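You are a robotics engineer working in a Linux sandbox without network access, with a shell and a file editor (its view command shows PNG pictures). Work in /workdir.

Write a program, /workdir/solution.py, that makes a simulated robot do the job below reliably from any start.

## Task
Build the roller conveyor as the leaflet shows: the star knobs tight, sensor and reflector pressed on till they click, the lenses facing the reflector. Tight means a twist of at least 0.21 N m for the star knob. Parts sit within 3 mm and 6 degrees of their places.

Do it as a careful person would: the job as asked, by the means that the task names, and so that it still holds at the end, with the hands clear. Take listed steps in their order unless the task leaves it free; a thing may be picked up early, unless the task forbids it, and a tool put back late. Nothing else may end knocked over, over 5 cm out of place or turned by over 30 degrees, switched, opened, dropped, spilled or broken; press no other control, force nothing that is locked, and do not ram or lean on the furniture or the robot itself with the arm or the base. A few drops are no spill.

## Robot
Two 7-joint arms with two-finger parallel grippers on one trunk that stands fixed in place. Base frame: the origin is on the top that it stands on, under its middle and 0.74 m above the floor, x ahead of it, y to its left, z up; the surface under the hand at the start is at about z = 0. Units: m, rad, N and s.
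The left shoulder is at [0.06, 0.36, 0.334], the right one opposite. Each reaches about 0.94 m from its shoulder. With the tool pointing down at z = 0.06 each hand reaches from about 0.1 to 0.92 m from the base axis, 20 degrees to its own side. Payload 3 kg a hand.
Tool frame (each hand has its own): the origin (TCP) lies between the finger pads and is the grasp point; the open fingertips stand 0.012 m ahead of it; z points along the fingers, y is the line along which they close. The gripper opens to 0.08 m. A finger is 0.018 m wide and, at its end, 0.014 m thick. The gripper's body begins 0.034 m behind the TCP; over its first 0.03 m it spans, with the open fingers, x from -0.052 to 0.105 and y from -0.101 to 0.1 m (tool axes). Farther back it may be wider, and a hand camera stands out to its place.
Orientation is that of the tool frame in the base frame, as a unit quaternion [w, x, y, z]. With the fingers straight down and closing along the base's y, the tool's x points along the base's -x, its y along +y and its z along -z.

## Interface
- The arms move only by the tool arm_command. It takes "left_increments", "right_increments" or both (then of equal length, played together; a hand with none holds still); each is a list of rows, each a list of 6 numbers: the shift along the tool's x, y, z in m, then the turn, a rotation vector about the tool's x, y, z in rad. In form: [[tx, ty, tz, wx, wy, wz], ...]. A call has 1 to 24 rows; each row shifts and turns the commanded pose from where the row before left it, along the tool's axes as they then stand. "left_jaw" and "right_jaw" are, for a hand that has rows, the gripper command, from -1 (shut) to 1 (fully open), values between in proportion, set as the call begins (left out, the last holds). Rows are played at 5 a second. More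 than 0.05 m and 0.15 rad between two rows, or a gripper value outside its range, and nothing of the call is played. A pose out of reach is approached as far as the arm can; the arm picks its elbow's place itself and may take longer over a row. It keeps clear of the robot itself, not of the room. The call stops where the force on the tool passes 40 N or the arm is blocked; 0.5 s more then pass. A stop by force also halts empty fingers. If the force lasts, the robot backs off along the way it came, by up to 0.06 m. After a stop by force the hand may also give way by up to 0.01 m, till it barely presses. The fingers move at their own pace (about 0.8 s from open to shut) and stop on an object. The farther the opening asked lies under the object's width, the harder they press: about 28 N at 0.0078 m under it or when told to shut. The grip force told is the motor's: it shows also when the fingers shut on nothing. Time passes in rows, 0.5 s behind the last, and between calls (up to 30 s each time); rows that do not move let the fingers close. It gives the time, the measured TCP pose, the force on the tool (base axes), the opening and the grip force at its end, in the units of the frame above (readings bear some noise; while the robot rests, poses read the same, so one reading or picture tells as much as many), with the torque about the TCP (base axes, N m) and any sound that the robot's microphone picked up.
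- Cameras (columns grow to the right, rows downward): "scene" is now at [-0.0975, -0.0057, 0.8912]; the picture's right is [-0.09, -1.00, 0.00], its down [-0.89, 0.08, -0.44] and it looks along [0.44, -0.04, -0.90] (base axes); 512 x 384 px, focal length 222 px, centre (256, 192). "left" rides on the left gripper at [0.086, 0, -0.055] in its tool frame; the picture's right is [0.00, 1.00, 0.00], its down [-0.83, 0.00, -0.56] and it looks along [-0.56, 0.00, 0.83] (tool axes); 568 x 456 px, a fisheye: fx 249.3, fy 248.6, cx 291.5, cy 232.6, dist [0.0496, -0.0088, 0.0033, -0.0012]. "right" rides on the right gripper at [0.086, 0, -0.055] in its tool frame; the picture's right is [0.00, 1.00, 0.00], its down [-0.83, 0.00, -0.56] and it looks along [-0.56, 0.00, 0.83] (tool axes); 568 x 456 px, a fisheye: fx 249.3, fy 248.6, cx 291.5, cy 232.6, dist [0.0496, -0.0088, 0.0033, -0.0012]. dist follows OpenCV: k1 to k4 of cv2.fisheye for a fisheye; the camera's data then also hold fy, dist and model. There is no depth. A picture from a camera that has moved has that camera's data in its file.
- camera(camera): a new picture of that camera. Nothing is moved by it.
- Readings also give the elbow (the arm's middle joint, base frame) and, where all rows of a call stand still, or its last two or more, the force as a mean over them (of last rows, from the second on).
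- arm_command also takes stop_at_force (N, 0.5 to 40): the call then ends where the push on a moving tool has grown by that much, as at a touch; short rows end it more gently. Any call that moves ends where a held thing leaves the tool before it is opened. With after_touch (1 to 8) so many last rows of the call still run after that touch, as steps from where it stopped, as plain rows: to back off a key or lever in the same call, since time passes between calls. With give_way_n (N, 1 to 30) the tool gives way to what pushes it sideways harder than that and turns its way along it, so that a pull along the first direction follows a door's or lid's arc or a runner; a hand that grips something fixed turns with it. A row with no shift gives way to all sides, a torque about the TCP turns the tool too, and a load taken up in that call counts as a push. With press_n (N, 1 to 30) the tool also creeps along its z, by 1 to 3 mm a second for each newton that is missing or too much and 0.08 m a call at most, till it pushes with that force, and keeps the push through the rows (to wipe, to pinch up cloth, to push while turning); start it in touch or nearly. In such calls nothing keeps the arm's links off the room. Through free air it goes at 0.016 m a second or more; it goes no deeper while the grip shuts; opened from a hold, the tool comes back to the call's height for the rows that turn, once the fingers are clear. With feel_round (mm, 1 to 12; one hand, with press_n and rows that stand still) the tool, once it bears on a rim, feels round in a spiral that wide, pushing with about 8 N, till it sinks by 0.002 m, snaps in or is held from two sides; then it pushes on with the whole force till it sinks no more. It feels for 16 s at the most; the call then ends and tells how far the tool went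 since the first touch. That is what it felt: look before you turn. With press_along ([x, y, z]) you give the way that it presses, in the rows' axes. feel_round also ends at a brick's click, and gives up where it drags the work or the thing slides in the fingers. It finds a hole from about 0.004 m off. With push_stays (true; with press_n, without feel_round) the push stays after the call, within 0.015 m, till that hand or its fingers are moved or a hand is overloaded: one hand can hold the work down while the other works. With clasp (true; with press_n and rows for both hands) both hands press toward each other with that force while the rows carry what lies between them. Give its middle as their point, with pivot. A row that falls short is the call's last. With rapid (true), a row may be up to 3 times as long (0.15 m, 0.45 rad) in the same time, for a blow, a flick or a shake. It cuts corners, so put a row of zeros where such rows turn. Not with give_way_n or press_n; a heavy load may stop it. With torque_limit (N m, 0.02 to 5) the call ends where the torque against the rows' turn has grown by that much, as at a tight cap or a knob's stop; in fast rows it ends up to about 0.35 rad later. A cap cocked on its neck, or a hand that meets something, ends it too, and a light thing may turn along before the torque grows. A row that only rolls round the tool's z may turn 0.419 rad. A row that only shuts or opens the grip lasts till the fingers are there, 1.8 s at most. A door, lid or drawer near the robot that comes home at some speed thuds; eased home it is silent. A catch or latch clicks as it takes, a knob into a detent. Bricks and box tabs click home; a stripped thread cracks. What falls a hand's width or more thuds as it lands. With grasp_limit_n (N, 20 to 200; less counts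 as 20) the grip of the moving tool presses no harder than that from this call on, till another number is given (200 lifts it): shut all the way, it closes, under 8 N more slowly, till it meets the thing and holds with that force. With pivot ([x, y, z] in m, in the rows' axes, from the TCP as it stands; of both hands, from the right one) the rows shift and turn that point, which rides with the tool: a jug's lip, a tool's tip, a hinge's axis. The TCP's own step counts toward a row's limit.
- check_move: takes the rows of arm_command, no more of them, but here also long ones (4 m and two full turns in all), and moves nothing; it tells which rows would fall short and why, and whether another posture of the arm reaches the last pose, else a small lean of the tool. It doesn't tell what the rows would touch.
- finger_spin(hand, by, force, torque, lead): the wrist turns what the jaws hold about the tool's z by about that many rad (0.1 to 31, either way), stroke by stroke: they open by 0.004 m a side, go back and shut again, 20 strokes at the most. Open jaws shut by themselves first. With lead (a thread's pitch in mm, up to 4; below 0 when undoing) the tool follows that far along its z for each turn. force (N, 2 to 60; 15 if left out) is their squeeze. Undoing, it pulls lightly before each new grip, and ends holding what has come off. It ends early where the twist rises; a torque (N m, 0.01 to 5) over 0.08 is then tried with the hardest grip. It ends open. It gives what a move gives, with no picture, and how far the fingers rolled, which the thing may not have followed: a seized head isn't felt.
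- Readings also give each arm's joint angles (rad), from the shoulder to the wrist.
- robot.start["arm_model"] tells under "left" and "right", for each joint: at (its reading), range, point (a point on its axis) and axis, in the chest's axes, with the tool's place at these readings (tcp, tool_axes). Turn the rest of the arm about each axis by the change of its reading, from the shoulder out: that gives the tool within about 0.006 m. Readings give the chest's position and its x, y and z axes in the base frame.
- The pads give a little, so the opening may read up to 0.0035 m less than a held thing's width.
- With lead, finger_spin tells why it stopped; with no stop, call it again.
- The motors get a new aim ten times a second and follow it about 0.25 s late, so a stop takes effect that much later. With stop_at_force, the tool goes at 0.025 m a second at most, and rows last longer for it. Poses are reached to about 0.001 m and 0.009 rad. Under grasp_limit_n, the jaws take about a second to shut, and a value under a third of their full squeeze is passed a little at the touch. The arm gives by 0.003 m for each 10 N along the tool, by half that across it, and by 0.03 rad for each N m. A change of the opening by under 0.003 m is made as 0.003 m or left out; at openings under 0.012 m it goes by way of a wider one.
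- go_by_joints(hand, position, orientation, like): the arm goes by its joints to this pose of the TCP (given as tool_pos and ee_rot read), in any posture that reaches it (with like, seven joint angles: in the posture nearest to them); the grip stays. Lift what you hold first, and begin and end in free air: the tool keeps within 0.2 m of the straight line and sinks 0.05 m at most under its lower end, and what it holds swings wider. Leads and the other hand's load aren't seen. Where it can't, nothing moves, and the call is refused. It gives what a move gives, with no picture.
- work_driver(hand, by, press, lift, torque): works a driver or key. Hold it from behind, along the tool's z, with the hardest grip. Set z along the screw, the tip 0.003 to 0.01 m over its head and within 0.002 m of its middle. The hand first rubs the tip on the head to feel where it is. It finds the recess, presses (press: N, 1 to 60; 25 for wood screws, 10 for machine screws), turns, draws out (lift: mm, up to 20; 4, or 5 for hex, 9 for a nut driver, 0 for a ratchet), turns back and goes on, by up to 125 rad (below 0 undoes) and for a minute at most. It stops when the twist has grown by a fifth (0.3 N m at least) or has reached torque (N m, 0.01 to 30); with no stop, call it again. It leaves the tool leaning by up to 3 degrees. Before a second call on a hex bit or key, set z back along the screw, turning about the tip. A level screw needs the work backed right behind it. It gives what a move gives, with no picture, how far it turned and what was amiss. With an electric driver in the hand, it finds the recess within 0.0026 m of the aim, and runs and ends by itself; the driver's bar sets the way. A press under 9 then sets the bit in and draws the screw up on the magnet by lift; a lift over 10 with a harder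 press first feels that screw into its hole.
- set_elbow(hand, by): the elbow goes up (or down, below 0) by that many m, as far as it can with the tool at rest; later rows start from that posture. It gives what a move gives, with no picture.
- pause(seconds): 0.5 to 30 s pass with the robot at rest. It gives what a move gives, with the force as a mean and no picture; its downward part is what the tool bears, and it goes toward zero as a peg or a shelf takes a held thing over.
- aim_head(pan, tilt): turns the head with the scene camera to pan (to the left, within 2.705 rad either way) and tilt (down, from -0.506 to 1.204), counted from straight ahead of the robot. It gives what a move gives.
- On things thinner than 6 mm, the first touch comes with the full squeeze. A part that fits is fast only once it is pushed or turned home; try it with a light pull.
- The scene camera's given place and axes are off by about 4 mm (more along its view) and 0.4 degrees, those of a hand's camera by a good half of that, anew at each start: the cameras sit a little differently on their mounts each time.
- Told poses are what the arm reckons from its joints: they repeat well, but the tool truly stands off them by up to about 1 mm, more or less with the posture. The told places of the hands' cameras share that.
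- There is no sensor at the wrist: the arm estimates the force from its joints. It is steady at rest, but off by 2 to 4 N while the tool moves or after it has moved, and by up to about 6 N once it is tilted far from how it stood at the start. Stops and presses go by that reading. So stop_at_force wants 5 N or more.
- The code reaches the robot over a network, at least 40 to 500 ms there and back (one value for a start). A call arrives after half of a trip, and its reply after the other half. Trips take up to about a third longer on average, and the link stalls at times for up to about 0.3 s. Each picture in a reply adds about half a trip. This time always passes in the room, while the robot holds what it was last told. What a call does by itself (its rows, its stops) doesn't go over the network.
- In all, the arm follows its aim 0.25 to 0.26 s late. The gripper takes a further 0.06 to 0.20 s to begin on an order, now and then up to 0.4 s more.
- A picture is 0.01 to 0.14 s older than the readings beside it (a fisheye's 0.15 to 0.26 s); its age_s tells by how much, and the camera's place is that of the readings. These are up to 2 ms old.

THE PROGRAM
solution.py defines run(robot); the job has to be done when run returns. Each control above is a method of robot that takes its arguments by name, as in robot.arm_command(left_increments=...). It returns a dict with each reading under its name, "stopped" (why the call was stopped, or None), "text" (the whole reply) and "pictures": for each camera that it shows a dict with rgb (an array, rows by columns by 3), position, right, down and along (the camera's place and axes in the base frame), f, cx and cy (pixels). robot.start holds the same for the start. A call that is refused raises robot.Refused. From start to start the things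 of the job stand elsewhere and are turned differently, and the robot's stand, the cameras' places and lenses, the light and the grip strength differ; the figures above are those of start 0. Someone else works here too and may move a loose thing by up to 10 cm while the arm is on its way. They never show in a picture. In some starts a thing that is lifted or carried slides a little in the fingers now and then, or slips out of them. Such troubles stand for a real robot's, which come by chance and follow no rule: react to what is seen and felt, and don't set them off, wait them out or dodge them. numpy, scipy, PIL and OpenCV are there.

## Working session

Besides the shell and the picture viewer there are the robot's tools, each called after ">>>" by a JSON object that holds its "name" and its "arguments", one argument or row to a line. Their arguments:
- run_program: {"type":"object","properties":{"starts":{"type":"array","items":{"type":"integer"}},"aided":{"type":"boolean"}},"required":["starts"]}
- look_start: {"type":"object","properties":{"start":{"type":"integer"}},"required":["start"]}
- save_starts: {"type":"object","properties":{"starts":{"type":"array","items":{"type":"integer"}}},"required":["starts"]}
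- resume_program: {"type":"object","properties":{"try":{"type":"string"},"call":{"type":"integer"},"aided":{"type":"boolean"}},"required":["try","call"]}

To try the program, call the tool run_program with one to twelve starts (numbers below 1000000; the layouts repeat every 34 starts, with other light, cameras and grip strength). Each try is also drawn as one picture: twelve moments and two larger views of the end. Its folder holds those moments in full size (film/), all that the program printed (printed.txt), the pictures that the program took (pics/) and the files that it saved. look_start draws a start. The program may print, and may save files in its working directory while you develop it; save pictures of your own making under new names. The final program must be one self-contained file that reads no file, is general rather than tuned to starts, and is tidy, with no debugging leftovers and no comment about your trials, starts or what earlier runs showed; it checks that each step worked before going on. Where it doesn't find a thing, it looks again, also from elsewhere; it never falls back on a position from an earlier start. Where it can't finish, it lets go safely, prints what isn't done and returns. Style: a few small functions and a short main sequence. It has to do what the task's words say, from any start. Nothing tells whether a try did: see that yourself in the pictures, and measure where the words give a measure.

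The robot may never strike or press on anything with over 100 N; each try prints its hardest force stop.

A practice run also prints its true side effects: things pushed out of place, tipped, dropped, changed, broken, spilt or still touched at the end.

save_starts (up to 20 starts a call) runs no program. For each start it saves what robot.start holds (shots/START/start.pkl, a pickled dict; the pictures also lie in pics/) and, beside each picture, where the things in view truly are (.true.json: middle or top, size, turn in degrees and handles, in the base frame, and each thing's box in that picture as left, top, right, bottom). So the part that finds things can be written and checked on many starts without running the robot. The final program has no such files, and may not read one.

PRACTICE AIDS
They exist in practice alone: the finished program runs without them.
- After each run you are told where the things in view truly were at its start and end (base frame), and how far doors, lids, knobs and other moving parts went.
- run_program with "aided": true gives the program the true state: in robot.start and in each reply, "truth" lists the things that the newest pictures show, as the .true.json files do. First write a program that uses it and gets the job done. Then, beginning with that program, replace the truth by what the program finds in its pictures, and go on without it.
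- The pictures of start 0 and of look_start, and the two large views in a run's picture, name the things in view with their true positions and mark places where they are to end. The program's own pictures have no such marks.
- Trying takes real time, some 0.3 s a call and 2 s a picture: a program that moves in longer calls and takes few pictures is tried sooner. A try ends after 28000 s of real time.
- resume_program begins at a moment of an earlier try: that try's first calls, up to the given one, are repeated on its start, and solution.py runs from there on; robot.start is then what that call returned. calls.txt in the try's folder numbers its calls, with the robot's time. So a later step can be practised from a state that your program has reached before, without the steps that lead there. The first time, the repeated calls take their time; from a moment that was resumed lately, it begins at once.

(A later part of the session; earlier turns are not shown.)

```bash
cd /workdir && cat dev/src/4_arm.py dev/src/5_cell.py
```

```text
# ---------------------------------------------------------------- arms

OPEN = 0.08
LEVER = np.array([1, 1, 1, 0.1, 0.1, 0.1])  # weighs a turn against a shift
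HAND = boxes((-18, 18, -103, 103, -55, -34), (-27, 27, -104, 104, -115, -55), (-54, -26, -19, 19, -86, -40),
             (20, 90, -6, 6, -98, -64), (-45, 45, -45, 45, -200, -100))
CAMERA = pose((0.094, 0, -0.066), (0, -34 * DEG, 0)) @ boxes((-13, 13, -18, 18, -15, 15))
ROBOT_BODY = boxes((-250, 95, -35, 35, 0, 125), (-75, 75, -65, 65, 0, 80), (-250, 25, -35, 35, 0, 1000),
                   (-20, 125, 295, 425, 0, 400), (-20, 125, -425, -295, 0, 400))
SHOULDERS = np.concatenate([shift(0.06, y) @ turn(z=k * np.pi / 8) @ boxes((-94, 94, -19, 19, 0, 380))
                            for y in (0.36, -0.36) for k in range(8)])  # the robot lets no hand come nearer
KEEP_OUT = np.concatenate([boxes((-500, 1500, -1500, 1500, -100, 0)), SHOULDERS])


def finger_boxes(opening):
    y = opening / 2 / MM
    return boxes(*[(-x, x, side * (y + inner), side * (y + outer), low, high) for side in (1, -1)
                   for x, inner, outer, low, high in ((9, 0, 15, -7, 12), (10, 4, 17.5, -12, -7), (10, 7, 21, -19, -12),
                                                      (11, 7, 27, -34, -19))])


@lru_cache(maxsize=None)
def hand_boxes(opening):
    return np.concatenate([finger_boxes(opening), HAND, CAMERA])


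class Arm:
    """One arm: its kinematics, its commanded pose and its camera's mount."""

    def __init__(self, cell, name):
        self.cell, self.name, self.side = cell, name, 1 if name == 'left' else -1
        model = cell.robot.start['arm_model'][name]
        chest = np.array(cell.robot.start['chest position'])
        self.zero, (self.low, self.high) = np.array(model['at']), np.array(model['range']).T
        self.points = np.array(model['point']) + chest
        self.axes = np.array(model['axis']) / norm(model['axis'], axis=1)[:, None]
        self.twists = np.zeros((7, 4, 4))
        self.twists[:, :3, :3] = np.cross(np.eye(3), self.axes[:, None])
        self.twists[:, :3, 3] = np.cross(self.points, self.axes)
        self.tool = shift(*(model['tcp'] + chest))
        self.tool[:3, :3] = Rotation.from_matrix(np.array(model['tool_axes']).T).as_matrix()
        self.aim, self.agreed = self.pose, 1
        self.opening, self.held, self.grip = OPEN, None, None
        self.mount = inv(self.pose) @ told_camera(cell.robot.start['pictures'][name])
        self.parked, self.shunned = False, []
        self.rest()

    def reading(self, key):
        return np.array(self.cell.state[f'{self.name}_{key}'])

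    @property
    def pose(self):
        return pose(self.reading('tool_pos'), Rotation.from_quat(np.roll(self.reading('ee_rot'), -1)).as_rotvec())

    @property
    def joints(self):
        return self.reading('joint angles')

    @property
    def width(self):
        return float(self.reading('width'))

    def holds(self):
        return bool(self.held) and abs(self.width - self.held.kind.width) < 4 * MM

    def look(self):
        picture = self.cell.robot.camera(camera=self.name)['pictures'][self.name]
        hand = np.concatenate([finger_boxes(self.width), HAND])
        return View(picture, self.pose @ self.mount, self.pose @ hand)

    def chain(self, joints):
        """For rows of joint angles: the tool poses, and a point on and the direction of each joint's axis."""
        moved, points, axes = np.tile(np.eye(4), (len(joints), 1, 1)), [], []
        for twist, point, axis, angle in zip(self.twists, self.points, self.axes, (joints - self.zero).T):
            points.append(moved[:, :3, :3] @ point + moved[:, :3, 3])
            axes.append(moved[:, :3, :3] @ axis)
            angle = angle[:, None, None]
            moved = moved @ (np.eye(4) + np.sin(angle) * twist + (1 - np.cos(angle)) * (twist @ twist))
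        return moved @ self.tool, np.stack(points, 1), np.stack(axes, 1)

    def step_toward(self, joints, goal, damping):
        """One least-squares step of the joints toward a tool pose, and how far off they were."""
        tools, points, axes = self.chain(joints)
        spin = Rotation.from_matrix(goal[:3, :3] @ tools[:, :3, :3].transpose(0, 2, 1)).as_rotvec()
        error = np.c_[goal[:3, 3] - tools[:, :3, 3], spin]
        rates = np.concatenate([np.cross(axes, tools[:, None, :3, 3] - points), axes], 2)
        step = rates @ np.linalg.solve(rates.transpose(0, 2, 1) @ rates + damping * np.eye(6), error[..., None])
        return step[..., 0], norm(error, axis=1)

    def postures(self, goal):
        """Joint angles that reach a tool pose, spread over all ways of holding the elbow and the wrist."""
        low, high = np.array([[-2, -1.2, -1.8, 1.2, -2.2, -0.3, -3.5], [2, 1.2, 1.8, 3, 2.2, 1.6, 2]])
        joints = np.vstack([self.joints, np.random.default_rng(0).uniform(low, high, (80, 7))])
        for _ in range(28):
            step, error = self.step_toward(joints, goal, 2e-4)
            step /= np.maximum(1, abs(step).max(1, keepdims=True) / 0.6)
            joints = np.clip(joints + step, self.low + 0.06, self.high - 0.06)
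        return joints[(error < 1e-3) & (abs(joints[:, 4]) < 2.3)]

    def track(self, joints, poses):
        """The joint angles that each given posture passes through when the tool follows the poses."""
        tracks = []
        for goal in poses:
            for _ in range(2):
                joints = joints + self.step_toward(joints, goal, 1e-5)[0]
            tracks.append(joints)
        return np.stack(tracks, 1)

    def balls(self, joints):
        """The centres of balls that cover the links from the upper arm to the wrist."""
        points = self.chain(joints.reshape(-1, 7))[1]
        shoulder, upper, elbow, wrist, flange = (points[:, k] for k in (0, 2, 3, 4, 6))
        centres = [(shoulder + 2 * upper) / 3, upper, elbow, (2 * elbow + wrist) / 3, (elbow + 2 * wrist) / 3,
                   wrist, (wrist + flange) / 2]
        return np.stack(centres, 1).reshape(*joints.shape[:-1], -1, 3)

    def rest(self):
        """Notes where the links and the hand stand while the other arm works."""
        self.links = np.vstack([self.points[1] + (0, 0, 0.04), self.balls(self.joints)])
        self.solids = np.concatenate([[shift(*centre) @ boxes((-65, 65) * 3)[0] for centre in self.links[1:]],
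                                      self.pose @ hand_boxes(self.opening)])

    def room(self, balls):
        """How far the links are from coming too near the other arm or a large thing."""
        between = norm(balls[..., None, :] - self.cell.other(self).links, axis=-1).min(-1)
        return np.minimum(point_gaps(balls, self.cell.large_obstacles()) - 0.075, between - 0.21)

    def strain(self, tracks):
        """How awkward each joint track is: infinite where it passes a limit or a link comes too near something."""
        spare, balls = np.minimum(tracks - self.low, self.high - tracks).min(1), self.balls(tracks)
        room = self.room(balls).min((1, 2))
        jumps = abs(np.diff(tracks, axis=1)).max((1, 2), initial=0)
        elbow = balls[:, :, 2, 2].min(1)
        cost = ((np.maximum(0.35 - spare, 0) ** 2).sum(1) * 10 + np.maximum(0.06 - room, 0) * 20
                + np.maximum(0.6 - elbow, 0) * 6 + np.maximum(jumps - 0.2, 0) * 5)
        least_spare = min(0.03, np.minimum(self.joints - self.low, self.high - self.joints).min() - 0.02)
        least_room = min(0, self.room(self.balls(self.joints)).min() - 0.005)
        return np.where((spare.min(1) > least_spare) & (room > least_room) & (jumps < 0.6), cost, np.inf)

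    def entries(self, waypoints):
        """Postures at the first waypoint from which the tool can follow the rest, with their strain, best first."""
        joints = self.postures(waypoints[0])
        if not len(joints):
            return []
        strain = self.strain(self.track(joints, line(waypoints, 0.025, 0.15)))
        order = np.argsort(strain + 0.08 * norm(joints - self.joints, axis=1))
        return [(joints[k], strain[k]) for k in order if strain[k] < 3.3]

    def load(self):
        """Boxes round the hand and what it holds, in the tool's axes."""
        held = [self.grip @ self.held.kind.solids] if self.held else []
        return np.concatenate([hand_boxes(self.opening), *held])

    def clearance(self, poses):
        return gap(poses[:, None] @ self.load(), np.concatenate([self.cell.obstacles(self.held), self.cell.other(self).solids]))

    def command(self, goals, step=0.04, angle=0.13, rest=0, opening=None, **options):
        """Moves the tool on straight lines through the goals and returns the reply."""
        poses = line([self.aim, *goals], step, angle)
        rows = [difference(a, b).round(6).tolist() for a, b in zip(poses, poses[1:])] + [[0.0] * 6] * rest
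        if opening is not None:
            self.opening = min(opening, OPEN)
            options[f'{self.name}_jaw'] = 2 * self.opening / OPEN - 1
        for first in range(0, len(rows), 24):
            reply = self.cell.do('arm_command', **{f'{self.name}_increments': rows[first:first + 24]}, **options)
            if reply['stopped']:
                break
        self.aim = poses[-1]
        if 'now the measured one' in (reply['stopped'] or ''):
            self.aim, self.agreed = self.pose, 1
        elif reply['stopped']:
            self.aim, self.agreed = min(line(poses, 0.0003, 0.005), key=lambda on: norm(difference(on, self.pose) * LEVER)), 2
        return reply

    def reckon(self):
        """Keeps the commanded pose in step with the readings, which scatter a little round it in free air."""
        error = difference(self.aim, self.pose)
        self.agreed = 1 if norm(error[:3]) > 2 * MM or norm(error[3:]) > 0.015 else min(self.agreed + 1, 6)
        self.aim = self.aim @ pose(error[:3] / self.agreed, error[3:] / self.agreed)

    def press(self, force, goals=(), **options):
        """Pushes straight down with a force while the tool moves through the goals; returns the reply."""
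        reply = self.command(goals, press_n=force, press_along=(-self.aim[2, :3]).tolist(), **options)
        self.aim, self.agreed = at_height(self.aim, self.pose[2, 3]), 0
        return reply

    def move(self, *goals, **options):
        """A move through free air that has to arrive; if it ends a little short without a touch, the rest is done slowly."""
        stopped = self.command(goals, **options)['stopped'] or ''
        self.reckon()
        if 'force' not in stopped and 4 * MM < apart(self.pose, goals[-1]) < 0.05:
            stopped = self.command(goals[-1:], step=0.005, stop_at_force=12)['stopped']
            self.reckon()
        if stopped or apart(self.pose, goals[-1]) > 8 * MM:
            self.shunned.append(self.pose)
            raise Trouble(f'the {self.name} hand was held up: {stopped or "it fell short"}')

    def verdict(self, waypoints):
        """What the robot says to a move through the waypoints."""
        poses = line([self.aim, *waypoints], 1, 1)
        rows = [difference(a, b).round(6).tolist() for a, b in zip(poses, poses[1:])]
        return self.cell.robot.check_move(**{f'{self.name}_increments': rows})['text']

    def in_reach(self, waypoints):
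        return 'every row is in reach' in self.verdict(waypoints)

    def allowed(self, tool):
        """Asks the robot whether any posture takes the tool to a pose."""
        self.cell.make_way(self)
        verdict = self.verdict([tool])
        return 'every row is in reach' in verdict or 'another posture' in verdict

    def clear(self, way):
        """Tells whether the hand keeps clear of things on a way, or where its ends are tight, not much tighter."""
        now, ends = self.clearance(self.aim[None]), self.clearance(np.array([way[0], way[-1]]))
        return self.clearance(line(way, 0.012, 0.1)) >= min(8 * MM, now / 2, now - MM, max(ends / 2, 0))

    def follow(self, way, path, limit=np.inf):
        """Goes by a way to the start of a path, if it is clear and the arm can do both, under a strain, and get away."""
        if not self.clear([self.aim, *way, path[0]]):
            return False
        lead = self.track(self.joints[None], line([self.aim, *way, path[0]], 0.025, 0.15))
        tracks = np.concatenate([lead, self.track(lead[:, -1], line(path, 0.025, 0.15))], 1)
        if not (self.strain(tracks)[0] < limit and any(self.outlets(lead[:, -1], path[0])) and self.in_reach([*way, *path])):
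            return False
        self.move(*way, path[0], rest=1)
        return True

    def glide(self, path, limit):
        """Goes to the start of a path on straight lines, as low as is clear."""
        start, end = self.aim, path[0]
        heights = sorted({max(height, start[2, 3], end[2, 3]) for height in (0.0, 0.14, 0.18, 0.24, 0.32)})
        ways = [[at_height(start, height), at_height(end, height)] for height in heights] + [[]]
        return any(self.follow(way, path, limit) for way in ways)

    def outlets(self, postures, start):
        """The poses in free air to which postures can draw back from a pose, as (cost, index, pose, joints)."""
        for pull, height in product((0, 0.3, 0.6, 1), (0.2, 0.28, 0.36)):
            gate = at_height(shift(*pull * ((0.38, 0.0) - start[:2, 3])) @ start, max(height, start[2, 3]))
            if self.clearance(gate[None]) > 0.02 and self.clear([start, gate]):
                tracks = self.track(postures, line([start, gate], 0.025, 0.15))
                for index, strain in enumerate(self.strain(tracks)):
                    if strain < np.inf:
                        yield strain + apart(start, gate), index, gate, tracks[index, -1]

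    def swing(self, joints, goal):
        """Changes to a posture by the joints; tells whether it got there."""
        try:
            reply = self.cell.do('go_by_joints', hand=self.name, position=goal[:3, 3].tolist(), like=joints.tolist(),
                                 orientation=np.roll(Rotation.from_matrix(goal[:3, :3]).as_quat(), 1).tolist())
        except NoWay:
            return False
        self.aim, self.agreed = goal, 5
        self.reckon()
        if reply['stopped']:
            raise Trouble(f'the {self.name} hand was held up: {reply["stopped"]}')
        return True

    def change_posture(self, entries, path):
        """Draws back into free air, swings to the posture of one of the entries and goes to the start of the path."""
        def costs(cost, first, second):
            yield cost + 0.08 * norm(second - first)
            way = np.linspace(first, second, 40)
            tools = self.chain(way)[0]
            places = tools[:, :3, 3]
            chord = np.linspace(places[0], places[-1], 40)
            direct = norm(places[:, None] - chord, axis=2).min(1).max() < 0.18
            high = places[0, 2] > 0.19 and places[:, 2].min() > chord[:, 2].min() - 0.04
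            level = not self.held or tools[:, 2, 2].max() < -0.4
            clear = direct and high and level and self.clearance(tools) > 0.02 and self.room(self.balls(way)).min() > 0
            yield 0 if clear else np.inf

        inlets = list(self.outlets(np.array([joints for joints, _ in entries]), path[0]))
        for _ in range(4):
            outlets = [(0, 0, None, self.joints), *self.outlets(self.joints[None], self.aim)]
            options = [((out, gate, second, index), costs(leave + enter + entries[index][1], first, second))
                       for leave, _, out, first in outlets for enter, index, gate, second in inlets]
            for _, (out, gate, joints, index) in islice(ranked(options), 12):
                if out is None or self.follow([], [out]):
                    if self.swing(joints, gate) and self.follow([], path):
                        return True
                    inlets = [inlet for inlet in inlets if norm(inlet[3] - joints) > 0.5]
                    break
        return False

    def travel(self, path):
        """Brings the tool to the first pose of a path, in a posture from which it can follow the rest."""
        if self.glide(path, 0.6):
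            return
        entries = self.entries(path)[:16]
        if entries and (self.glide(path, entries[0][1] + 0.5) or self.change_posture(entries, path)):
            return
        if not self.glide(path, np.inf):
            self.shunned.append(path[0])
            raise NoWay(f'the {self.name} arm finds no way to {path[0][:3, 3].round(3)}')

    def park(self):
        self.travel([pointing_down(0.36, self.side * 0.72, 0.38, self.side * 0.7)])
        self.parked = True
        self.rest()

    def set_fingers(self, opening):
        if not opening or self.held or abs(opening - self.opening) > MM:
            self.command([], rest=1, opening=opening)
        self.opening = self.width


# ---------------------------------------------------------------- the things on the table

TABLE_TOP = (0.06, 0.72, -0.6, 0.6)
VIEWPOINTS = [(0.38, 0.04), (0.44, -0.03), (0.35, 0.1)]
UNSEEN = boxes((100, 800, -600, 600, 0, 90), (600, 800, -400, 400, 0, 270))
STOCK = {DRIVE_ROLLER: 1, STEEL_ROLLER: 6, GUIDE: 2, KNOB: 4, SENSOR: 1, REFLECTOR: 1, END_STOP: 1}


@dataclass(eq=False)
class Thing:
    kind: Kind
    pose: np.ndarray
    fitted: bool = False

    @property
    def solids(self):
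        return self.pose @ self.kind.solids


class Cell:
    """The robot and what it knows of the things on the table."""

    def __init__(self, robot):
        self.robot, self.state, self.things = robot, robot.start, []
        self.frame = self.leaflet = None
        self.pushed, self.heard = 0.0, ''
        self.arms = [Arm(self, 'left'), Arm(self, 'right')]

    def do(self, control, **arguments):
        try:
            self.state = getattr(self.robot, control)(**arguments)
        except self.robot.Refused as refusal:
            raise NoWay(f'{control} was refused: {refusal}') from refusal
        self.heard += str(self.state.get('heard', ''))
        return self.state

    def other(self, arm):
        return self.arms[arm is self.arms[0]]

    def make_way(self, arm):
        """Parks the other arm: only one of them is ever over the table."""
        if not self.other(arm).parked:
            self.other(arm).park()

    def use(self, arm):
        self.make_way(arm)
        arm.parked = False

    def loose(self, kind):
        return [thing for thing in self.things if thing.kind is kind and not thing.fitted]

    def solids(self, *without):
        return np.concatenate([ROBOT_BODY, *[thing.solids for thing in self.things if thing not in without]])

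    def obstacles(self, *without):
        return np.concatenate([KEEP_OUT, self.solids(*without), NOTHING if self.frame else UNSEEN])

    def large_obstacles(self):
        fixed = [self.frame.pose @ boxes((-87, 87, -197, 197, -60, 35))] if self.frame else [UNSEEN]
        return np.concatenate([KEEP_OUT, ROBOT_BODY, *fixed, self.leaflet.solids if self.leaflet else NOTHING])

    def lacking(self, kind):
        """How many things of a kind are not accounted for."""
        return STOCK.get(kind, 1) - sum(thing.kind is kind for thing in self.things)

    def resting(self, kind, place):
        """The pose of a thing that stands at a place: on the frame, in a rack or on the table."""
        if place[2, 3] > kind.half[2] + 0.025:
            return place
        racked = any(thing.kind in RACKS and point_gaps(place[:3, 3], thing.solids) < 0.02 for thing in self.things)
        return upright(place, kind.height if racked else kind.half[2])

    def find(self, kind, views, count, known=(), area=TABLE_TOP, yaws=None):
        """The poses of up to so many things of a kind that are not yet noted, the surest first.

        Poses at which such things were known to be count as surer than others.
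        """
        screens = [thing.solids @ np.diag([1.06, 1.06, 1.06, 1]) for thing in self.things if thing.fitted or thing.kind is LEAFLET]
        taken = self.solids(*[thing for thing in self.things if thing.kind in RACKS and 'roller' in kind.name])
        starts = sweep(views, kind, area, np.concatenate([ROBOT_BODY, *screens]), 2 * count + 4, yaws)
        results, found, doubt = [], [], 4 + 30 * kind.half[1]
        for start, score in [(place, 1.2) for place in known] + starts:
            if score > 0.7 and gap(start @ kind.solids, taken) > -9 * MM:
                place, share = fit(views, kind, [start @ turn(z=guess * DEG) for guess in kind.guesses],
                                   (doubt, doubt, 1, 0.3, 0.3, 5), self.solids(), (doubt, 0.7 * doubt, 4, 3, 2, 1.5))
                results.append((score + 2 * share, share, place))
        for _, share, place in sorted(results, key=lambda result: -result[0]):
            if share > 0.35 and len(found) < count and gap(place @ kind.solids, taken) > -5 * MM:
                found.append(place)
                taken = np.concatenate([taken, place @ kind.solids])
        return found


def views_from(arm, poses):
    views = []
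    for goal in poses:
        arm.travel([goal])
        views.append(arm.look())
    return views


def calibrate(arm, views, frame):
    """Finds how the hand's camera sits on its mount from views of the frame, and corrects the views."""
    cameras = [inv(view.camera) for view in views]
    spread = np.array([6, 6, 0.3, 0.1, 0.1, 1.5, 2.5, 2.5, 2.5, 0.3, 0.3, 0.3]) * np.tile(np.repeat([MM, DEG], 3), 2)
    values, share = match(views, FRAME, lambda v: [inv(pose(v[6:9], v[9:])) @ camera @ frame @ pose(v[:3], v[3:6])
                                                   for camera in cameras], spread, NOTHING, (8, 6, 4, 3, 2, 1.5, 1.5))
    if share < 0.5:
        raise Trouble(f'the {arm.name} camera does not see the frame clearly')
    correction = pose(values[6:9], values[9:])
    arm.mount = arm.mount @ correction
    for view in views:
        view.camera = view.camera @ correction
    return frame @ pose(values[:3], values[3:6])


def find_leaflet(cell):
    arm = min(cell.arms, key=lambda arm: arm.parked)
    cell.use(arm)
    x, y = cell.frame.pose[:2, 3]
    for aside in (0, 0.15, -0.15):
        views = views_from(arm, [pointing_down(x + 0.09, y + aside, 0.37) @ turn(y=-0.25)])
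        before, cell.things = cell.things, [thing for thing in cell.things if thing is not cell.leaflet]
        for place in cell.find(LEAFLET, views, 1, (), (x + 0.095, x + 0.3, y - 0.3, y + 0.3), np.arange(-40, 41, 2) * DEG):
            cell.leaflet = Thing(LEAFLET, place)
            cell.things.append(cell.leaflet)
            return
        cell.things = before
    raise Trouble('the leaflet is not to be seen')


def overview(arm, spot):
    """Pictures of an arm's side of the table and of its middle."""
    x, y = spot
    return views_from(arm, [pointing_down(x, y + arm.side * 0.32, 0.28) @ turn(y=0.4),
                            pointing_down(x + 0.04, y, 0.24) @ turn(y=0.4)])


def note_things(cell, views):
    """Finds the leaflet, the racks and the parts that are not yet fitted."""
    find_leaflet(cell)
    before, cell.things = cell.things, [thing for thing in cell.things if thing.fitted or thing is cell.leaflet]
    for kind in [*RACKS, *STOCK]:
        known = [thing.pose for thing in before if thing.kind is kind and thing.pose[2, 3] < 0.03]
        if cell.lacking(kind):
            cell.things += [Thing(kind, place) for place in cell.find(kind, views, cell.lacking(kind), known)]


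def survey(cell):
    """Looks the table over with both hands' cameras, measures the frame and notes all that is there."""
    for arm in cell.arms:
        arm.move(at_height(arm.aim, 0.38), pointing_down(0.42, arm.side * 0.42, 0.38))
        arm.rest()
    wide, frames = [], []
    for arm in cell.arms[::-1]:
        cell.use(arm)
        wide += overview(arm, VIEWPOINTS[0])
        views = wide[-2:] + views_from(arm, [pointing_down(0.38, 0.05, 0.21, yaw * arm.side) for yaw in (-1.3, 0, 1.3)])
        if not frames:
            starts = [start @ turn(z=yaw) for start, _ in sweep(views, FRAME, TABLE_TOP, NOTHING, 2) for yaw in (0, np.pi)]
            frames.append(fit(views, FRAME, starts, (8, 8, 1, 0.3, 0.3, 2), NOTHING, (9, 7, 5, 4, 3))[0])
        frames.append(calibrate(arm, views, frames[-1]))
    cell.frame = Thing(FRAME, frames[1] @ pose(*np.split(difference(*frames[1:]) / 2, 2)), True)
    cell.things.append(cell.frame)
    note_things(cell, wide)


def look_again(cell, attempt):
    """Looks for the loose things anew, each time from another place."""
    views = []
    for arm in sorted(cell.arms, key=lambda arm: arm.parked):
        cell.use(arm)
        views += overview(arm, VIEWPOINTS[attempt % len(VIEWPOINTS)])
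    note_things(cell, views)
```

```bash
cd /workdir && cat dev/src/6_take.py
```

```text
# ---------------------------------------------------------------- taking parts and setting them down

HOVER = 0.06
TABLE_EDGES = boxes((0, 800, 580, 700, 0, 20), (0, 800, -700, -580, 0, 20))


def spread_fingers(kind):
    return kind.width + 2 * kind.play


@lru_cache(maxsize=None)
def grasps(kind):
    """Tool poses in a part's axes, as (cost, pose, pose once the fingers have squared the part)."""
    result, hand = [], hand_boxes(spread_fingers(kind))
    tilts = [*product((0, -10, 10, -20, 20, -30, 30), (0, -5, 5, -9, 9, -13, 13)),
             *product((-38, 45, 55, 65), (0, -7, 7, -13, 13))]
    for skew, offset, height, (pitch, roll) in product((0, -10, 10, -20, 20, 28) if kind is KNOB else (0,),
                                                       kind.offsets, kind.heights, tilts):
        square = pointing_down(-offset * MM, 0, height * MM) @ turn(y=pitch * DEG) @ shift(z=-4 * MM * (abs(pitch) > 30))
        grasp = turn(z=skew * DEG) @ square @ shift(z=7 * MM) @ turn(x=roll * DEG) @ shift(z=-7 * MM)
        if gap(line([raised(grasp, 0.02), grasp], 0.005, 1)[:, None] @ hand, kind.solids) > 1.2 * MM:
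            cost = (0.1 * kind.offsets.index(offset) + 0.2 * kind.heights.index(height)
                    + 0.025 * (abs(skew) + abs(pitch)) + 0.1 * abs(roll))
            ways = [turn(z=2 * np.pi * k / kind.symmetry) for k in range(kind.symmetry)]
            result += [(cost, way @ grasp, way @ square) for way in ways]
    return result


def way_out(cell, thing):
    """The least level shift after which a thing can be lifted past the frame."""
    for length, angle in product((0, 0.01, 0.02, 0.03, 0.045), np.arange(8) * np.pi / 4):
        slide = shift(length * np.cos(angle), length * np.sin(angle))
        lift = line([slide @ thing.pose, raised(slide @ thing.pose, 0.07)], 0.01, 1)
        way = line([thing.pose, slide @ thing.pose], 0.004, 1)
        now = gap(thing.solids, cell.frame.solids)
        if (gap(lift[:, None] @ thing.kind.solids, cell.frame.solids) > 4 * MM
                and gap(way[:, None] @ thing.kind.solids, cell.solids(thing)) >= min(now, 0) - MM):
            return slide
    return np.eye(4)


def tightness(kind, path, obstacles):
    """The cost of the open hand's coming near things on a path."""
    room = gap(line(path, 0.012, 1)[:, None] @ hand_boxes(spread_fingers(kind)), obstacles, 8 * MM)
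    return 2 * (1 - room / (8 * MM)) ** 2 if room > MM else np.inf


def awkwardness(arm, path):
    """The cost of an arm's following a path."""
    entries = arm.entries(path)
    shunned = sum(norm(difference(path[0], bad) * LEVER) < 0.04 for bad in arm.shunned)
    if not entries or not any(arm.outlets(np.array([joints for joints, _ in entries[:16]]), path[0])):
        return np.inf
    return max(entries[0][1] - 0.5, 0) + 2 * shunned


def rank_targets(arm, kind, grip, targets, obstacles):
    """The targets at which an arm can put a part that it holds with this grip, as (cost, target), the best first."""
    def costs(tool):
        yield 0.2 * abs(heading(tool @ turn(y=np.pi)))
        yield tightness(kind, [raised(tool, 0.05), tool], obstacles)
        yield awkwardness(arm, [raised(tool, 0.04), tool])

    return ranked((target, costs(target @ inv(grip))) for target in targets)


def turnable(kind, grip):
    """A knob can be screwed on only if it is held along the tool's axis."""
    return kind is not KNOB or grip[2, 2] < -0.997


def choose(cell, things, targets):
    """The thing, the arm and the grasp that suit best, if possible so that it can go straight to a target."""
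    kind, known = things[0].kind, {}
    slides = {thing: way_out(cell, thing) for thing in things}
    around = {thing: cell.obstacles(thing) for thing in things}

    def once(key, function):
        if key not in known:
            known[key] = function()
        return known[key]

    def onward(thing, arm, grip):
        return min(least(rank_targets(arm, kind, grip, targets, around[thing])), 3) if turnable(kind, grip) else 3

    def costs(thing, arm, cost, grasp, square):
        yield cost + 0.2 * arm.parked
        tool, slide = thing.pose @ grasp, slides[thing]
        yield 0.3 * (arm.side * tool[1, 3] < -0.1) + apart(tool, (targets or [tool])[0])
        path = [raised(tool, HOVER), tool, slide @ tool, raised(slide @ tool, HOVER)]
        yield once((thing, grasp.tobytes()), lambda: tightness(kind, path, around[thing]))
        yield 0.5 * hidden((raised(tool, 0.03) @ arm.mount)[:3, 3], raised(thing.pose, kind.half[2])[None, :3, 3], around[thing])[0]
        if targets:
            yield once((arm, square.tobytes()), lambda: onward(thing, arm, inv(square)))
        yield once((thing, arm, grasp[:3, :3].tobytes()), lambda: awkwardness(arm, path))
        room = gap(tool @ hand_boxes(spread_fingers(kind)), SHOULDERS)
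        if room < 0.014:
            yield 200 * (0.014 - room)
            yield 0 if arm.allowed(tool) else np.inf

    options = ranked(((thing, arm, grasp, square, slides[thing]), costs(thing, arm, cost, grasp, square))
                     for cost, grasp, square in grasps(kind) for thing in things for arm in cell.arms)
    return next((option for _, option in options), None)


def look_at(cell, point, bearing):
    """A close picture of a point from a bearing, taken by the hand that gets there best, or None."""
    def costs(arm, cost, tool):
        yield cost + 0.5 * arm.parked + 0.2 * abs(heading(tool @ turn(y=np.pi)))
        camera = tool @ arm.mount
        sight = apply(inv(camera), point)
        screens = np.concatenate([tool @ finger_boxes(arm.opening), tool @ HAND, ROBOT_BODY, cell.leaflet.solids])
        in_view = sight[2] > 0.62 * norm(sight) and not hidden(camera[:3, 3], point[None], screens)[0]
        yield 0 if in_view and arm.clearance(tool[None]) > 0.012 else np.inf
        yield awkwardness(arm, [tool])

    tools = [(0.3 * abs(aside) + abs(pitch) + 10 * (distance - 0.1),
              shift(*point) @ turn(z=bearing) @ shift(distance, 0, distance) @ pointing_down(0, 0, 0, np.pi + aside)
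              @ turn(y=pitch) @ shift(-0.086, 0, 0.055))
             for aside, pitch, distance in product(np.linspace(-1.5, 1.5, 7), (0, -0.4, 0.4), (0.11, 0.15))]
    for _, (arm, tool) in islice(ranked(((arm, tool), costs(arm, cost, tool)) for cost, tool in tools for arm in cell.arms), 2):
        cell.use(arm)
        with suppress(NoWay):
            return views_from(arm, [tool])[0]
    return None


def confirm(cell, thing, views, doubt):
    """Measures a lying thing anew in those views in which it is not hidden."""
    blockers, outline = cell.solids(thing), apply(thing.pose, thing.kind.edges[:, 0])
    views = [view for view in views if np.mean(view.sharpness(outline, blockers) > 0) > 0.3]
    if views:
        place, share = fit(views, thing.kind, lengthwise(cell.resting(thing.kind, thing.pose)),
                           (doubt, doubt, 0.7, 0.5, 0.5, doubt), blockers, (2 + 2 * doubt, 4, 3, 2, 1.5))
        if share < 0.35:
            raise Trouble(f'the {thing.kind.name} is no longer where it was')
        thing.pose = place


def possible_fronts(cell, thing, view):
    """The quarter turns that may bring a part's x to its front, where the lenses are. The reflector has two fronts."""
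    count = 4 if thing.kind is SENSOR else 2
    fronts, lenses = set(range(count)), np.mgrid[10:11, -2:3:2, 1:13:1.5].reshape(3, -1).T * MM
    for k in range(4):
        face = thing.pose @ turn(z=k * np.pi / 2)
        eye, points = apply(inv(face), view.camera[:3, 3]), apply(face, lenses)
        if eye[0] > 0.25 * norm(eye) and view.sharpness(points, cell.solids(thing)).all():
            fronts = fronts & {k % count} if view.colour('lens', points[None]).mean() > 0.3 else fronts - {k % count}
    return fronts


def find_front(cell, thing):
    """Looks at a sensor or reflector from round about and turns its pose so that x points out of its front."""
    views, fronts = [], {0, 1, 2, 3}
    for view in filter(None, (look_at(cell, thing.pose[:3, 3], np.pi + aside) for aside in (0, 1, -1, 2, -2, 3))):
        views.append(view)
        confirm(cell, thing, [view], 3)
        fronts &= possible_fronts(cell, thing, view)
        if len(fronts) < 2:
            break
    if len(fronts) not in (1, 2):
        raise Trouble(f'the front of the {thing.kind.name} is not to be seen')
    faces = [thing.pose @ turn(z=k * np.pi / 2) for k in fronts]
    thing.pose = fit(views, thing.kind, faces, (1, 1, 0.5, 0.5, 0.5, 2), cell.solids(thing))[0]
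    if thing.kind is REFLECTOR and (inv(cell.frame.pose) @ thing.pose)[0, 0] < 0:
        thing.pose = thing.pose @ turn(z=np.pi)


def inspect(arm, view):
    """Measures how the held thing sits in the fingers, also after it has slid in them."""
    kind = arm.held.kind
    if not arm.holds():
        raise Trouble(f'the {kind.name} is not in the fingers')
    start = arm.pose @ arm.grip
    place, share = fit([view], kind, lengthwise(start), (0.5, 0.4, 0.05, 0.05, 0.05, 0.3), NOTHING)
    slid, slid_share = fit([view], kind, [start], (4, 0.5, 3, 0.5, 5, 0.5), NOTHING, (16, 12, 8, 6, 4, 3, 2, 1.5))
    if slid_share > share + 0.12:
        place, share = slid, slid_share
    arm.held.pose, arm.grip = place, inv(arm.pose) @ place


def clear_around(cell, thing):
    """Moves the loose part that lies nearest to a thing out of the way."""
    others = [other for kind in (GUIDE, KNOB, SENSOR, REFLECTOR, END_STOP) for other in cell.loose(kind) if other is not thing]
    for other in sorted(others, key=lambda other: gap(other.solids, thing.solids, 0.2)):
        if gap(other.solids, thing.solids, 0.2) < 0.15 and choose(cell, [other], []):
            set_down(cell, take(cell, [other], []))
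            return
    raise Trouble(f'no hand gets at the {thing.kind.name}')


def approach(cell, things, targets):
    """Brings an open hand over the thing that suits best; returns what was chosen."""
    for _ in range(6):
        choice = choose(cell, things, targets)
        if choice is None:
            clear_around(cell, things[0])
            continue
        thing, arm, grasp, _, slide = choice
        tool = thing.pose @ grasp
        cell.use(arm)
        arm.set_fingers(spread_fingers(thing.kind))
        with suppress(NoWay):
            arm.travel([raised(tool, HOVER), tool, slide @ tool, raised(slide @ tool, HOVER)])
            return choice
    raise Trouble(f'no arm finds a way to the {things[0].kind.name}')


def grasp_one(cell, things, targets):
    """Shuts a hand on one of the things; returns the arm and the way by which to lift."""
    thing, arm, grasp, square, slide = approach(cell, things, targets)
    views = [arm.look()]
    confirm(cell, thing, views, 3)
    depth = thing.kind.half[2] - grasp[2, 3] + 0.012
    arm.move(raised(thing.pose @ grasp, depth + 0.012), rest=1)
    views.append(arm.look())
    confirm(cell, thing, views[1:], 1.5)
    confirm(cell, thing, views, 1)
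    tool = thing.pose @ grasp
    arm.command([raised(tool, depth + 0.004), tool], stop_at_force=12)
    if apart(arm.pose, tool) > 3 * MM:
        arm.shunned.append(raised(tool, HOVER))
        raise Trouble(f'the fingers do not get round the {thing.kind.name}')
    arm.set_fingers(0)
    arm.held, arm.grip = thing, inv(square)
    if not arm.holds():
        raise Trouble(f'the fingers missed the {thing.kind.name}')
    return arm, [slide @ tool, raised(slide @ tool, 0.05)]


def take(cell, things, targets):
    """Picks one of the things up and returns the arm that holds it."""
    arm, lift = grasp_one(cell, things, targets)
    arm.move(*lift, rest=1)
    inspect(arm, arm.look())
    return arm


def carry(arm, ranking, height):
    """Brings the held thing to a height over the first target to which there is a way; returns that target."""
    for _, target in ranking:
        tool = target @ inv(arm.grip)
        with suppress(NoWay):
            arm.travel([raised(tool, height), tool])
            return target
    return None


def release(arm, height=0.05):
    thing = arm.held
    thing.pose, arm.held = arm.pose @ arm.grip, None
    arm.set_fingers(spread_fingers(thing.kind))
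    arm.move(raised(arm.aim, height), rest=1)


def set_down(cell, arm):
    """Stands the held thing on a free spot of the table, where a hand gets at it well."""
    thing, kind = arm.held, arm.held.kind
    now, others = arm.pose @ arm.grip, np.concatenate([cell.obstacles(thing)[1:], TABLE_EDGES])
    around = boxes((-45, 45, -45, 45, 0, 10), (-100, 100, -100, 100, 30, 100))

    def costs(spot):
        yield norm(difference(now, spot) * LEVER) + 10 * max(0.33 - np.hypot(spot[0, 3] - 0.06, abs(spot[1, 3]) - 0.36), 0)
        room = gap(spot @ kind.solids, others, 0.06)
        yield 20 * (0.06 - room) + (gap(spot @ around, others) < 0) if room > 0.02 else np.inf
        yield least(rank_targets(arm, kind, arm.grip, [spot], cell.obstacles(thing)))

    spots = [shift(x, y, kind.half[2]) @ turn(z=heading(now) + k * np.pi / 2)
             for x, y, k in product(np.arange(0.2, 0.63, 0.03), np.arange(-0.51, 0.52, 0.03), range(4))]
    spot = carry(arm, islice(ranked((spot, costs(spot)) for spot in spots), 0, 12, 3), 0.04)
    if spot is None:
        raise Trouble(f'there is no free spot for the {kind.name}')
    arm.move(raised(spot @ inv(arm.grip), 0.008))
    arm.command([raised(spot @ inv(arm.grip), -1.5 * MM)], step=0.002, stop_at_force=6)
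    release(arm)
    thing.pose = upright(thing.pose, kind.half[2])


def fetch(cell, things, targets, height):
    """Brings one of the things to a height over one of the targets, if need be with a new grip; returns arm and target."""
    kind = things[0].kind
    for _ in range(3):
        if kind in (SENSOR, REFLECTOR):
            find_front(cell, things[0])
        arm = take(cell, things, targets)
        things = [arm.held]
        if turnable(kind, arm.grip):
            target = carry(arm, rank_targets(arm, kind, arm.grip, targets, cell.obstacles(arm.held)), height)
            if target is not None:
                return arm, target
        set_down(cell, arm)
    raise Trouble(f'no grip on the {kind.name} suits its place')


def let_go(cell):
    """Frees the working hand after a mishap: what it still holds is set down, then it opens and rises."""
    arm = min(cell.arms, key=lambda arm: arm.parked)
    if arm.holds():
        try:
            arm.move(raised(arm.aim, 0.04), stop_at_force=12)
            set_down(cell, arm)
        except Trouble:
            arm.command([at_height(arm.aim, 0.013)], stop_at_force=8)
    arm.held = None
    arm.set_fingers(max(arm.opening, arm.width + 0.008))
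    arm.command([at_height(arm.aim, max(arm.aim[2, 3], 0.15))])
```

```bash
cd /workdir && cat dev/src/7_fit.py dev/src/8_main.py; echo ------; cat /tmp/m.py
```

```text
# ---------------------------------------------------------------- fitting the parts

TIGHT = 0.38  # N m: the twist that a star knob is given, with a margin for the reading's error
PITCH = 0.001
THREAD_TURNS = 6
LOBE = np.pi / 3
ROUND_KNOB = 0.04  # the opening at which the fingers pass round a knob
MOST_PUSH = 0.04  # by which the leaflet may be moved


def aligned(cell, arm, target):
    """Where the held thing's target lies for this arm, from one picture of both the thing and the frame."""
    view = arm.look()
    inspect(arm, view)
    frame, share = fit([view], FRAME, [cell.frame.pose], (1.5, 1.5, 0.7, 0.15, 0.15, 0.25), cell.solids(cell.frame))
    return frame @ inv(cell.frame.pose) @ target if share > 0.4 else target


def lower(cell, arm, target, depth, left):
    """Lowers the held thing into its seat of some depth till no more than `left` remains; returns the seat."""
    for _ in range(3):
        arm.move(raised(aligned(cell, arm, target) @ inv(arm.grip), depth + 0.003), rest=1, stop_at_force=10)
        seat = aligned(cell, arm, target)
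        tool = seat @ inv(arm.grip)
        arm.command([raised(tool, depth + 0.001), raised(tool, -0.002)], step=0.002, stop_at_force=8)
        if arm.holds() and arm.pose[2, 3] - tool[2, 3] > left:
            arm.press(8, rest=2, feel_round=2.5)
        if not arm.holds():
            raise Trouble(f'the {arm.held.kind.name} has left the fingers')
        if arm.pose[2, 3] - tool[2, 3] < left:
            return seat
        arm.move(at_height(arm.aim, tool[2, 3] + depth + 0.012), rest=1)
    raise Trouble(f'the {arm.held.kind.name} does not go in')


def press_on(cell, arm, seat):
    """Pushes the sensor or reflector down on its peg till it clicks, if it faces the right way."""
    arm.held.pose = seat
    if 0 not in possible_fronts(cell, arm.held, arm.look()):
        raise Trouble(f'the {arm.held.kind.name} faces the wrong way')
    for push in (15, 24, 30):
        arm.press(push, rest=10)
        if 'snap' in cell.heard or 'click' in cell.heard:
            return
    raise Trouble(f'the {arm.held.kind.name} does not click')


def roll_range(arm, tool):
    """How far back and on the hand is free to roll from a pose, in whole lobes of a knob."""
    def free(angle):
        poses = line([tool, tool @ turn(z=angle / 2), tool @ turn(z=angle)], 1, 0.15)
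        room = gap(poses[:, None] @ hand_boxes(ROUND_KNOB), arm.cell.obstacles(arm.held))
        joints = arm.track(arm.joints[None], poses)
        return room > 3 * MM and arm.strain(joints)[0] < np.inf and np.minimum(joints - arm.low, arm.high - joints)[0, -1, 6] > 0.1

    back, on = (next(k for k in (3, 2, 1, 0) if k == 0 or free(sign * k * LOBE)) for sign in (-1, 1))
    if back + on == 0:
        raise Trouble('the hand has no room to turn the star knob')
    while back + on > 4:
        back, on = (back - 1, on) if back > on else (back, on - 1)
    return -back * LOBE, on * LOBE


def roll_open(arm, centre, start, end):
    """Lets a knob go and rolls the hand round it."""
    arm.set_fingers(ROUND_KNOB)
    arm.move(*[centre @ turn(z=angle) for angle in np.linspace(start, end, 3)], angle=0.4)


def screw_on(cell, arm, seat):
    """Turns a knob that is started on its stud, stroke by stroke, till three strokes in a row find it tight."""
    centre = pointing_down(*seat[:2, 3], seat[2, 3] + 0.011, heading(seat @ inv(arm.grip) @ turn(y=np.pi)))
    back, on = roll_range(arm, centre)
    turned, stops, end = 0.0, 0, 0.0
    while stops < 3:
        if turned > THREAD_TURNS + 4:
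            raise Trouble('the star knob does not get tight')
        start = end - LOBE * np.floor((end - back + 0.1) / LOBE)
        roll_open(arm, raised(centre, PITCH * max(THREAD_TURNS - turned, 0)), end, start)
        arm.set_fingers(0)
        if not arm.holds():
            raise Trouble('the star knob has left its stud')
        before, goals = arm.pose, [arm.aim @ turn(z=share * (on - start)) for share in (0.5, 1)]
        stroke = partial(arm.press, 6) if turned < 1 else arm.command
        stopped = stroke(goals, angle=0.08 if stops else 0.4, torque_limit=TIGHT)['stopped']
        angle = (difference(before, arm.pose)[5] + 0.5) % (2 * np.pi) - 0.5
        if angle > 2:
            centre[:2, 3] = (before + arm.pose)[:2, 3] / 2
        stops = 1 + stops * (angle < 0.4) if stopped else 0
        end, turned = start + angle, turned + max(angle, 0.1) / (2 * np.pi)
    roll_open(arm, centre, end, end - LOBE * round(end / LOBE))
    arm.grip = inv(centre) @ raised(centre, -0.011) @ turn(y=np.pi)


def in_place(thing, target):
    return apart(thing.pose, target) < 2.8 * MM and thing.pose[2, 2] > np.cos(4 * DEG)


def sits(cell, thing, target, views):
    """Tells whether a thing that was let go shows in its place, and notes where it is."""
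    kind, blockers = thing.kind, cell.solids(thing)
    expected = shift(*target[:3, 3]) @ turn(z=heading(thing.pose))
    place, share = fit(views, kind, lengthwise(expected), (1, 1, 0.3, 0.2, 0.2, 1), blockers)
    astray, astray_share = fit(views, kind, [thing.pose, raised(thing.pose, 0.006)], (3, 3, 4, 4, 4, 4), blockers,
                               (12, 8, 6, 4, 3, 2, 1.5))
    thing.pose = astray if astray_share > share + 0.12 else place
    return max(share, astray_share) > 0.35 and in_place(thing, target)


def check_seat(cell, arm, thing, target):
    """Looks whether a thing sits in its place, in doubt also from another side."""
    views = [arm.look()]
    if not sits(cell, thing, target, views):
        bearing = np.arctan2(*(views[0].camera - target)[1::-1, 3]) + 1.2
        views += filter(None, [look_at(cell, target[:3, 3], bearing)])
        if not sits(cell, thing, target, views):
            raise Trouble(f'the {thing.kind.name} does not sit in its place')
    thing.fitted = True


def left_behind(cell, kind, target, depth):
    """The part that an earlier attempt has left in or on its seat, if there is one."""
    views = [*filter(None, (look_at(cell, target[:3, 3], bearing) for bearing in (2.5, -2.5)))]
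    starts = [raised(target, height) @ turn(z=guess * DEG)
              for height in np.linspace(0, depth, 4) for guess in (kind.guesses if kind is KNOB else [0])]
    place, share = fit(views, kind, starts, (2, 2, 2, 2, 2, 5), cell.solids(), (8, 6, 4, 3, 2, 1.5))
    colour, _, top = kind.looks[0]
    if share > 0.42 and max(view.colour(colour, apply(place, top)[None]).mean() for view in views) > 0.5:
        cell.things.append(Thing(kind, place))
        return cell.things[-1]
    return None


def clear_frame(cell):
    """Takes parts that lie inside the frame out of it before the rollers shut them in."""
    inside = cell.frame.pose @ boxes((-50, 50, -185, 185, -60, -30))
    for thing in list(cell.things):
        if thing.kind in STOCK and not thing.fitted and gap(thing.solids, inside) < 0:
            set_down(cell, take(cell, [thing], []))


def make_room(cell):
    """Slides the leaflet back a little if it leans where the hand has to work over the far rail."""
    find_leaflet(cell)
    spots = [(26, 18, 90), *[(y, 37, yaw) for y in STUDS for yaw in (-30, 30)]]
    hands = np.array([cell.frame.pose @ pointing_down(RAIL_MIDDLE * MM, y * MM, z * MM, yaw * DEG) @ hand_boxes(0.04)
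                      for y, z, yaw in spots])
    leaflet, spare = cell.leaflet, MOST_PUSH - cell.pushed
    if gap(hands, leaflet.solids) > 3 * MM or spare < 5 * MM:
        return
    way = next((way for way in np.arange(0.01, spare, 0.005)
                if gap(hands, leaflet.pose @ shift(way) @ LEAFLET.solids) > 8 * MM), spare)
    before, after = (leaflet.pose @ pointing_down(x, 0, 0.076) @ turn(y=-25 * DEG) for x in (0.017, 0.027 + way))
    arm = min(cell.arms, key=lambda arm: awkwardness(arm, [before, after]) + 0.2 * arm.parked)
    cell.use(arm)
    arm.set_fingers(OPEN)
    arm.travel([raised(before, 0.04), before, after])
    arm.command([before, after], stop_at_force=12)
    cell.pushed += way
    arm.move(before, raised(before, 0.04))
    find_leaflet(cell)


# ---------------------------------------------------------------- the job

@dataclass
class Step:
    name: str
    kind: Kind
    place: tuple  # x, y, z in mm and the turn in degrees, in the frame's axes
    depth: float  # of its seat
    left: float = 0.003  # of that depth, at most, when the part is laid in
    fasten: callable = None
    prepare: callable = None

    def targets(self, frame):
        ways = 1 if self.fasten is press_on else self.kind.symmetry
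        return [frame @ shift(*np.array(self.place[:3]) * MM) @ turn(z=(self.place[3] + 360 * k / ways) * DEG)
                for k in range(ways)]


STEPS = [
    Step('drive roller', DRIVE_ROLLER, (0, NOTCHES[0], -8.5, 0), 0.012, prepare=clear_frame),
    *[Step(f'steel roller {k}', STEEL_ROLLER, (0, NOTCHES[k], -8.5, 0), 0.012, prepare=clear_frame) for k in range(1, 7)],
    Step('far side guide', GUIDE, (RAIL_MIDDLE, 26, 8, 90), 0.028, prepare=make_room),
    Step('near side guide', GUIDE, (-RAIL_MIDDLE, 26, 8, 90), 0.028),
    *[Step(f'star knob {k + 1}', KNOB, (x, y, 27.5, 0), 0.012, 0.0075, screw_on)
      for k, (y, x) in enumerate(product(STUDS, (RAIL_MIDDLE, -RAIL_MIDDLE)))],
    Step('light sensor', SENSOR, (RAIL_MIDDLE, PEG, 18, 180), 0.011, 0.008, press_on),
    Step('reflector', REFLECTOR, (-RAIL_MIDDLE, PEG, 18, 0), 0.011, 0.008, press_on),
    Step('end stop', END_STOP, (0, SLOT, -1, 0), 0.024)]


def put_in(cell, step, things):
    """Fetches one of the things and lowers it into its seat; returns the arm and the seat."""
    if step.prepare:
        step.prepare(cell)
    if not things:
        raise Trouble(f'no loose {step.kind.name} is to be seen')
    arm, target = fetch(cell, things, step.targets(cell.frame.pose), step.depth + 0.015)
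    cell.heard = ''
    return arm, lower(cell, arm, target, step.depth, step.left)


def carry_out(cell, step, again):
    """Fits a part, or after a mishap goes on with the one that was left at its place."""
    target = step.targets(cell.frame.pose)[0]
    found = again and cell.lacking(step.kind) and left_behind(cell, step.kind, target, step.depth)
    if found and step.kind is KNOB:
        arm, seat = grasp_one(cell, [found], [])[0], upright(found.pose, target[2, 3])
    elif found and in_place(found, target):
        found.fitted = True
        return
    else:
        arm, seat = put_in(cell, step, [found] if found else cell.loose(step.kind))
    thing = arm.held
    if step.fasten:
        step.fasten(cell, arm, seat)
    release(arm)
    check_seat(cell, arm, thing, seat)


def install(cell, step):
    """Carries a step out; after a mishap it lets go, looks the table over and tries again."""
    for attempt in range(5):
        try:
            if attempt:
                look_again(cell, attempt)
            return carry_out(cell, step, attempt > 0)
        except Trouble as trouble:
            print(f'{step.name}: {trouble}')
            let_go(cell)
    raise Trouble(f'gave up on the {step.name}')


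def run(robot):
    cell, open_steps = Cell(robot), list(STEPS)
    try:
        survey(cell)
        while open_steps:
            install(cell, open_steps[0])
            open_steps.pop(0)
    except Trouble as trouble:
        print(f'Stopped: {trouble}. Not done: {", ".join(step.name for step in open_steps)}.')
    for arm in cell.arms:
        arm.command([at_height(arm.aim, max(arm.aim[2, 3], 0.25))])
------


import os
def kt(arm):
    tr = arm.cell.state.get('truth')
    if isinstance(tr, dict): tr = tr.get('things', tr)
    c = [t for t in tr or [] if t['name'] == 'star knob' and norm(np.array(t['centre'][:2]) - arm.pose[:2, 3]) < .03]
    return (np.array(c[0]['centre'])*1000, c[0]['yaw'], c[0]['tilt']) if c else ()
def rep(tag, arm):
    log('EXP', tag, np.round(arm.pose[:3, 3] * 1000, 1), 'F', arm.reading('force'), 'T', arm.reading('ft_torque')[2], 'w', arm.width, *kt(arm))
_g = grasps
def grasps(kind):
    return [g for g in _g(kind) if kind is not KNOB or abs(difference(g[1], g[2])[3:]).max() < .18 and abs(g[1][2, 1]) < .01]
def run(robot):
    for mode in range(9):
        try: os.mkdir(f'/tmp/ctr{mode}'); break
        except OSError: pass
    cell = Cell(robot); survey(cell)
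    knob = min(cell.loose(KNOB), key=lambda t: norm(t.pose[:2, 3] - (.33, -.26)))
    arm, lift = grasp_one(cell, [knob], [])
    log('EXP mode', mode, 'yaw', heading(arm.pose @ turn(y=np.pi)) / DEG, 'tilt', np.arccos(-arm.pose[2, 2]) / DEG, arm.reading('finger_force')); rep('start', arm)
    zero = arm.aim
    about = lambda a, d: shift(y=-d) @ shift(*knob.pose[:2, 3]) @ turn(z=a) @ shift(*-knob.pose[:2, 3]) @ zero
    side = max((1, -1), key=lambda s: gap(about(.3 * s, 0) @ hand_boxes(.028), cell.frame.solids))
    if mode % 3 == 0:
        for k in range(1, 8):
            arm.command([about(.35 * side, .002 * k - .001), about(0, .002 * k)], rest=2); rep(f'wiggle {k}', arm)
    if mode % 3 == 1:
        for k in range(1, 8):
            arm.command([about(.12 * k * side, .002 * k)], rest=2); rep(f'turn {k}', arm)
    if mode % 3 == 2:
        way = zero[:3, 1] * -np.sign(zero[1, 1])
        for k in range(1, 8):
            r = arm.command([shift(*way * .003 * k) @ zero], step=.001, rest=2); rep(f'pull {3*k} {bool(r["stopped"])}', arm)
    arm.command([shift(y=-.008) @ arm.aim], step=.002, rest=2); rep('on', arm)
    arm.command([raised(arm.aim, .01)], step=.002, rest=2); rep('up', arm)
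```

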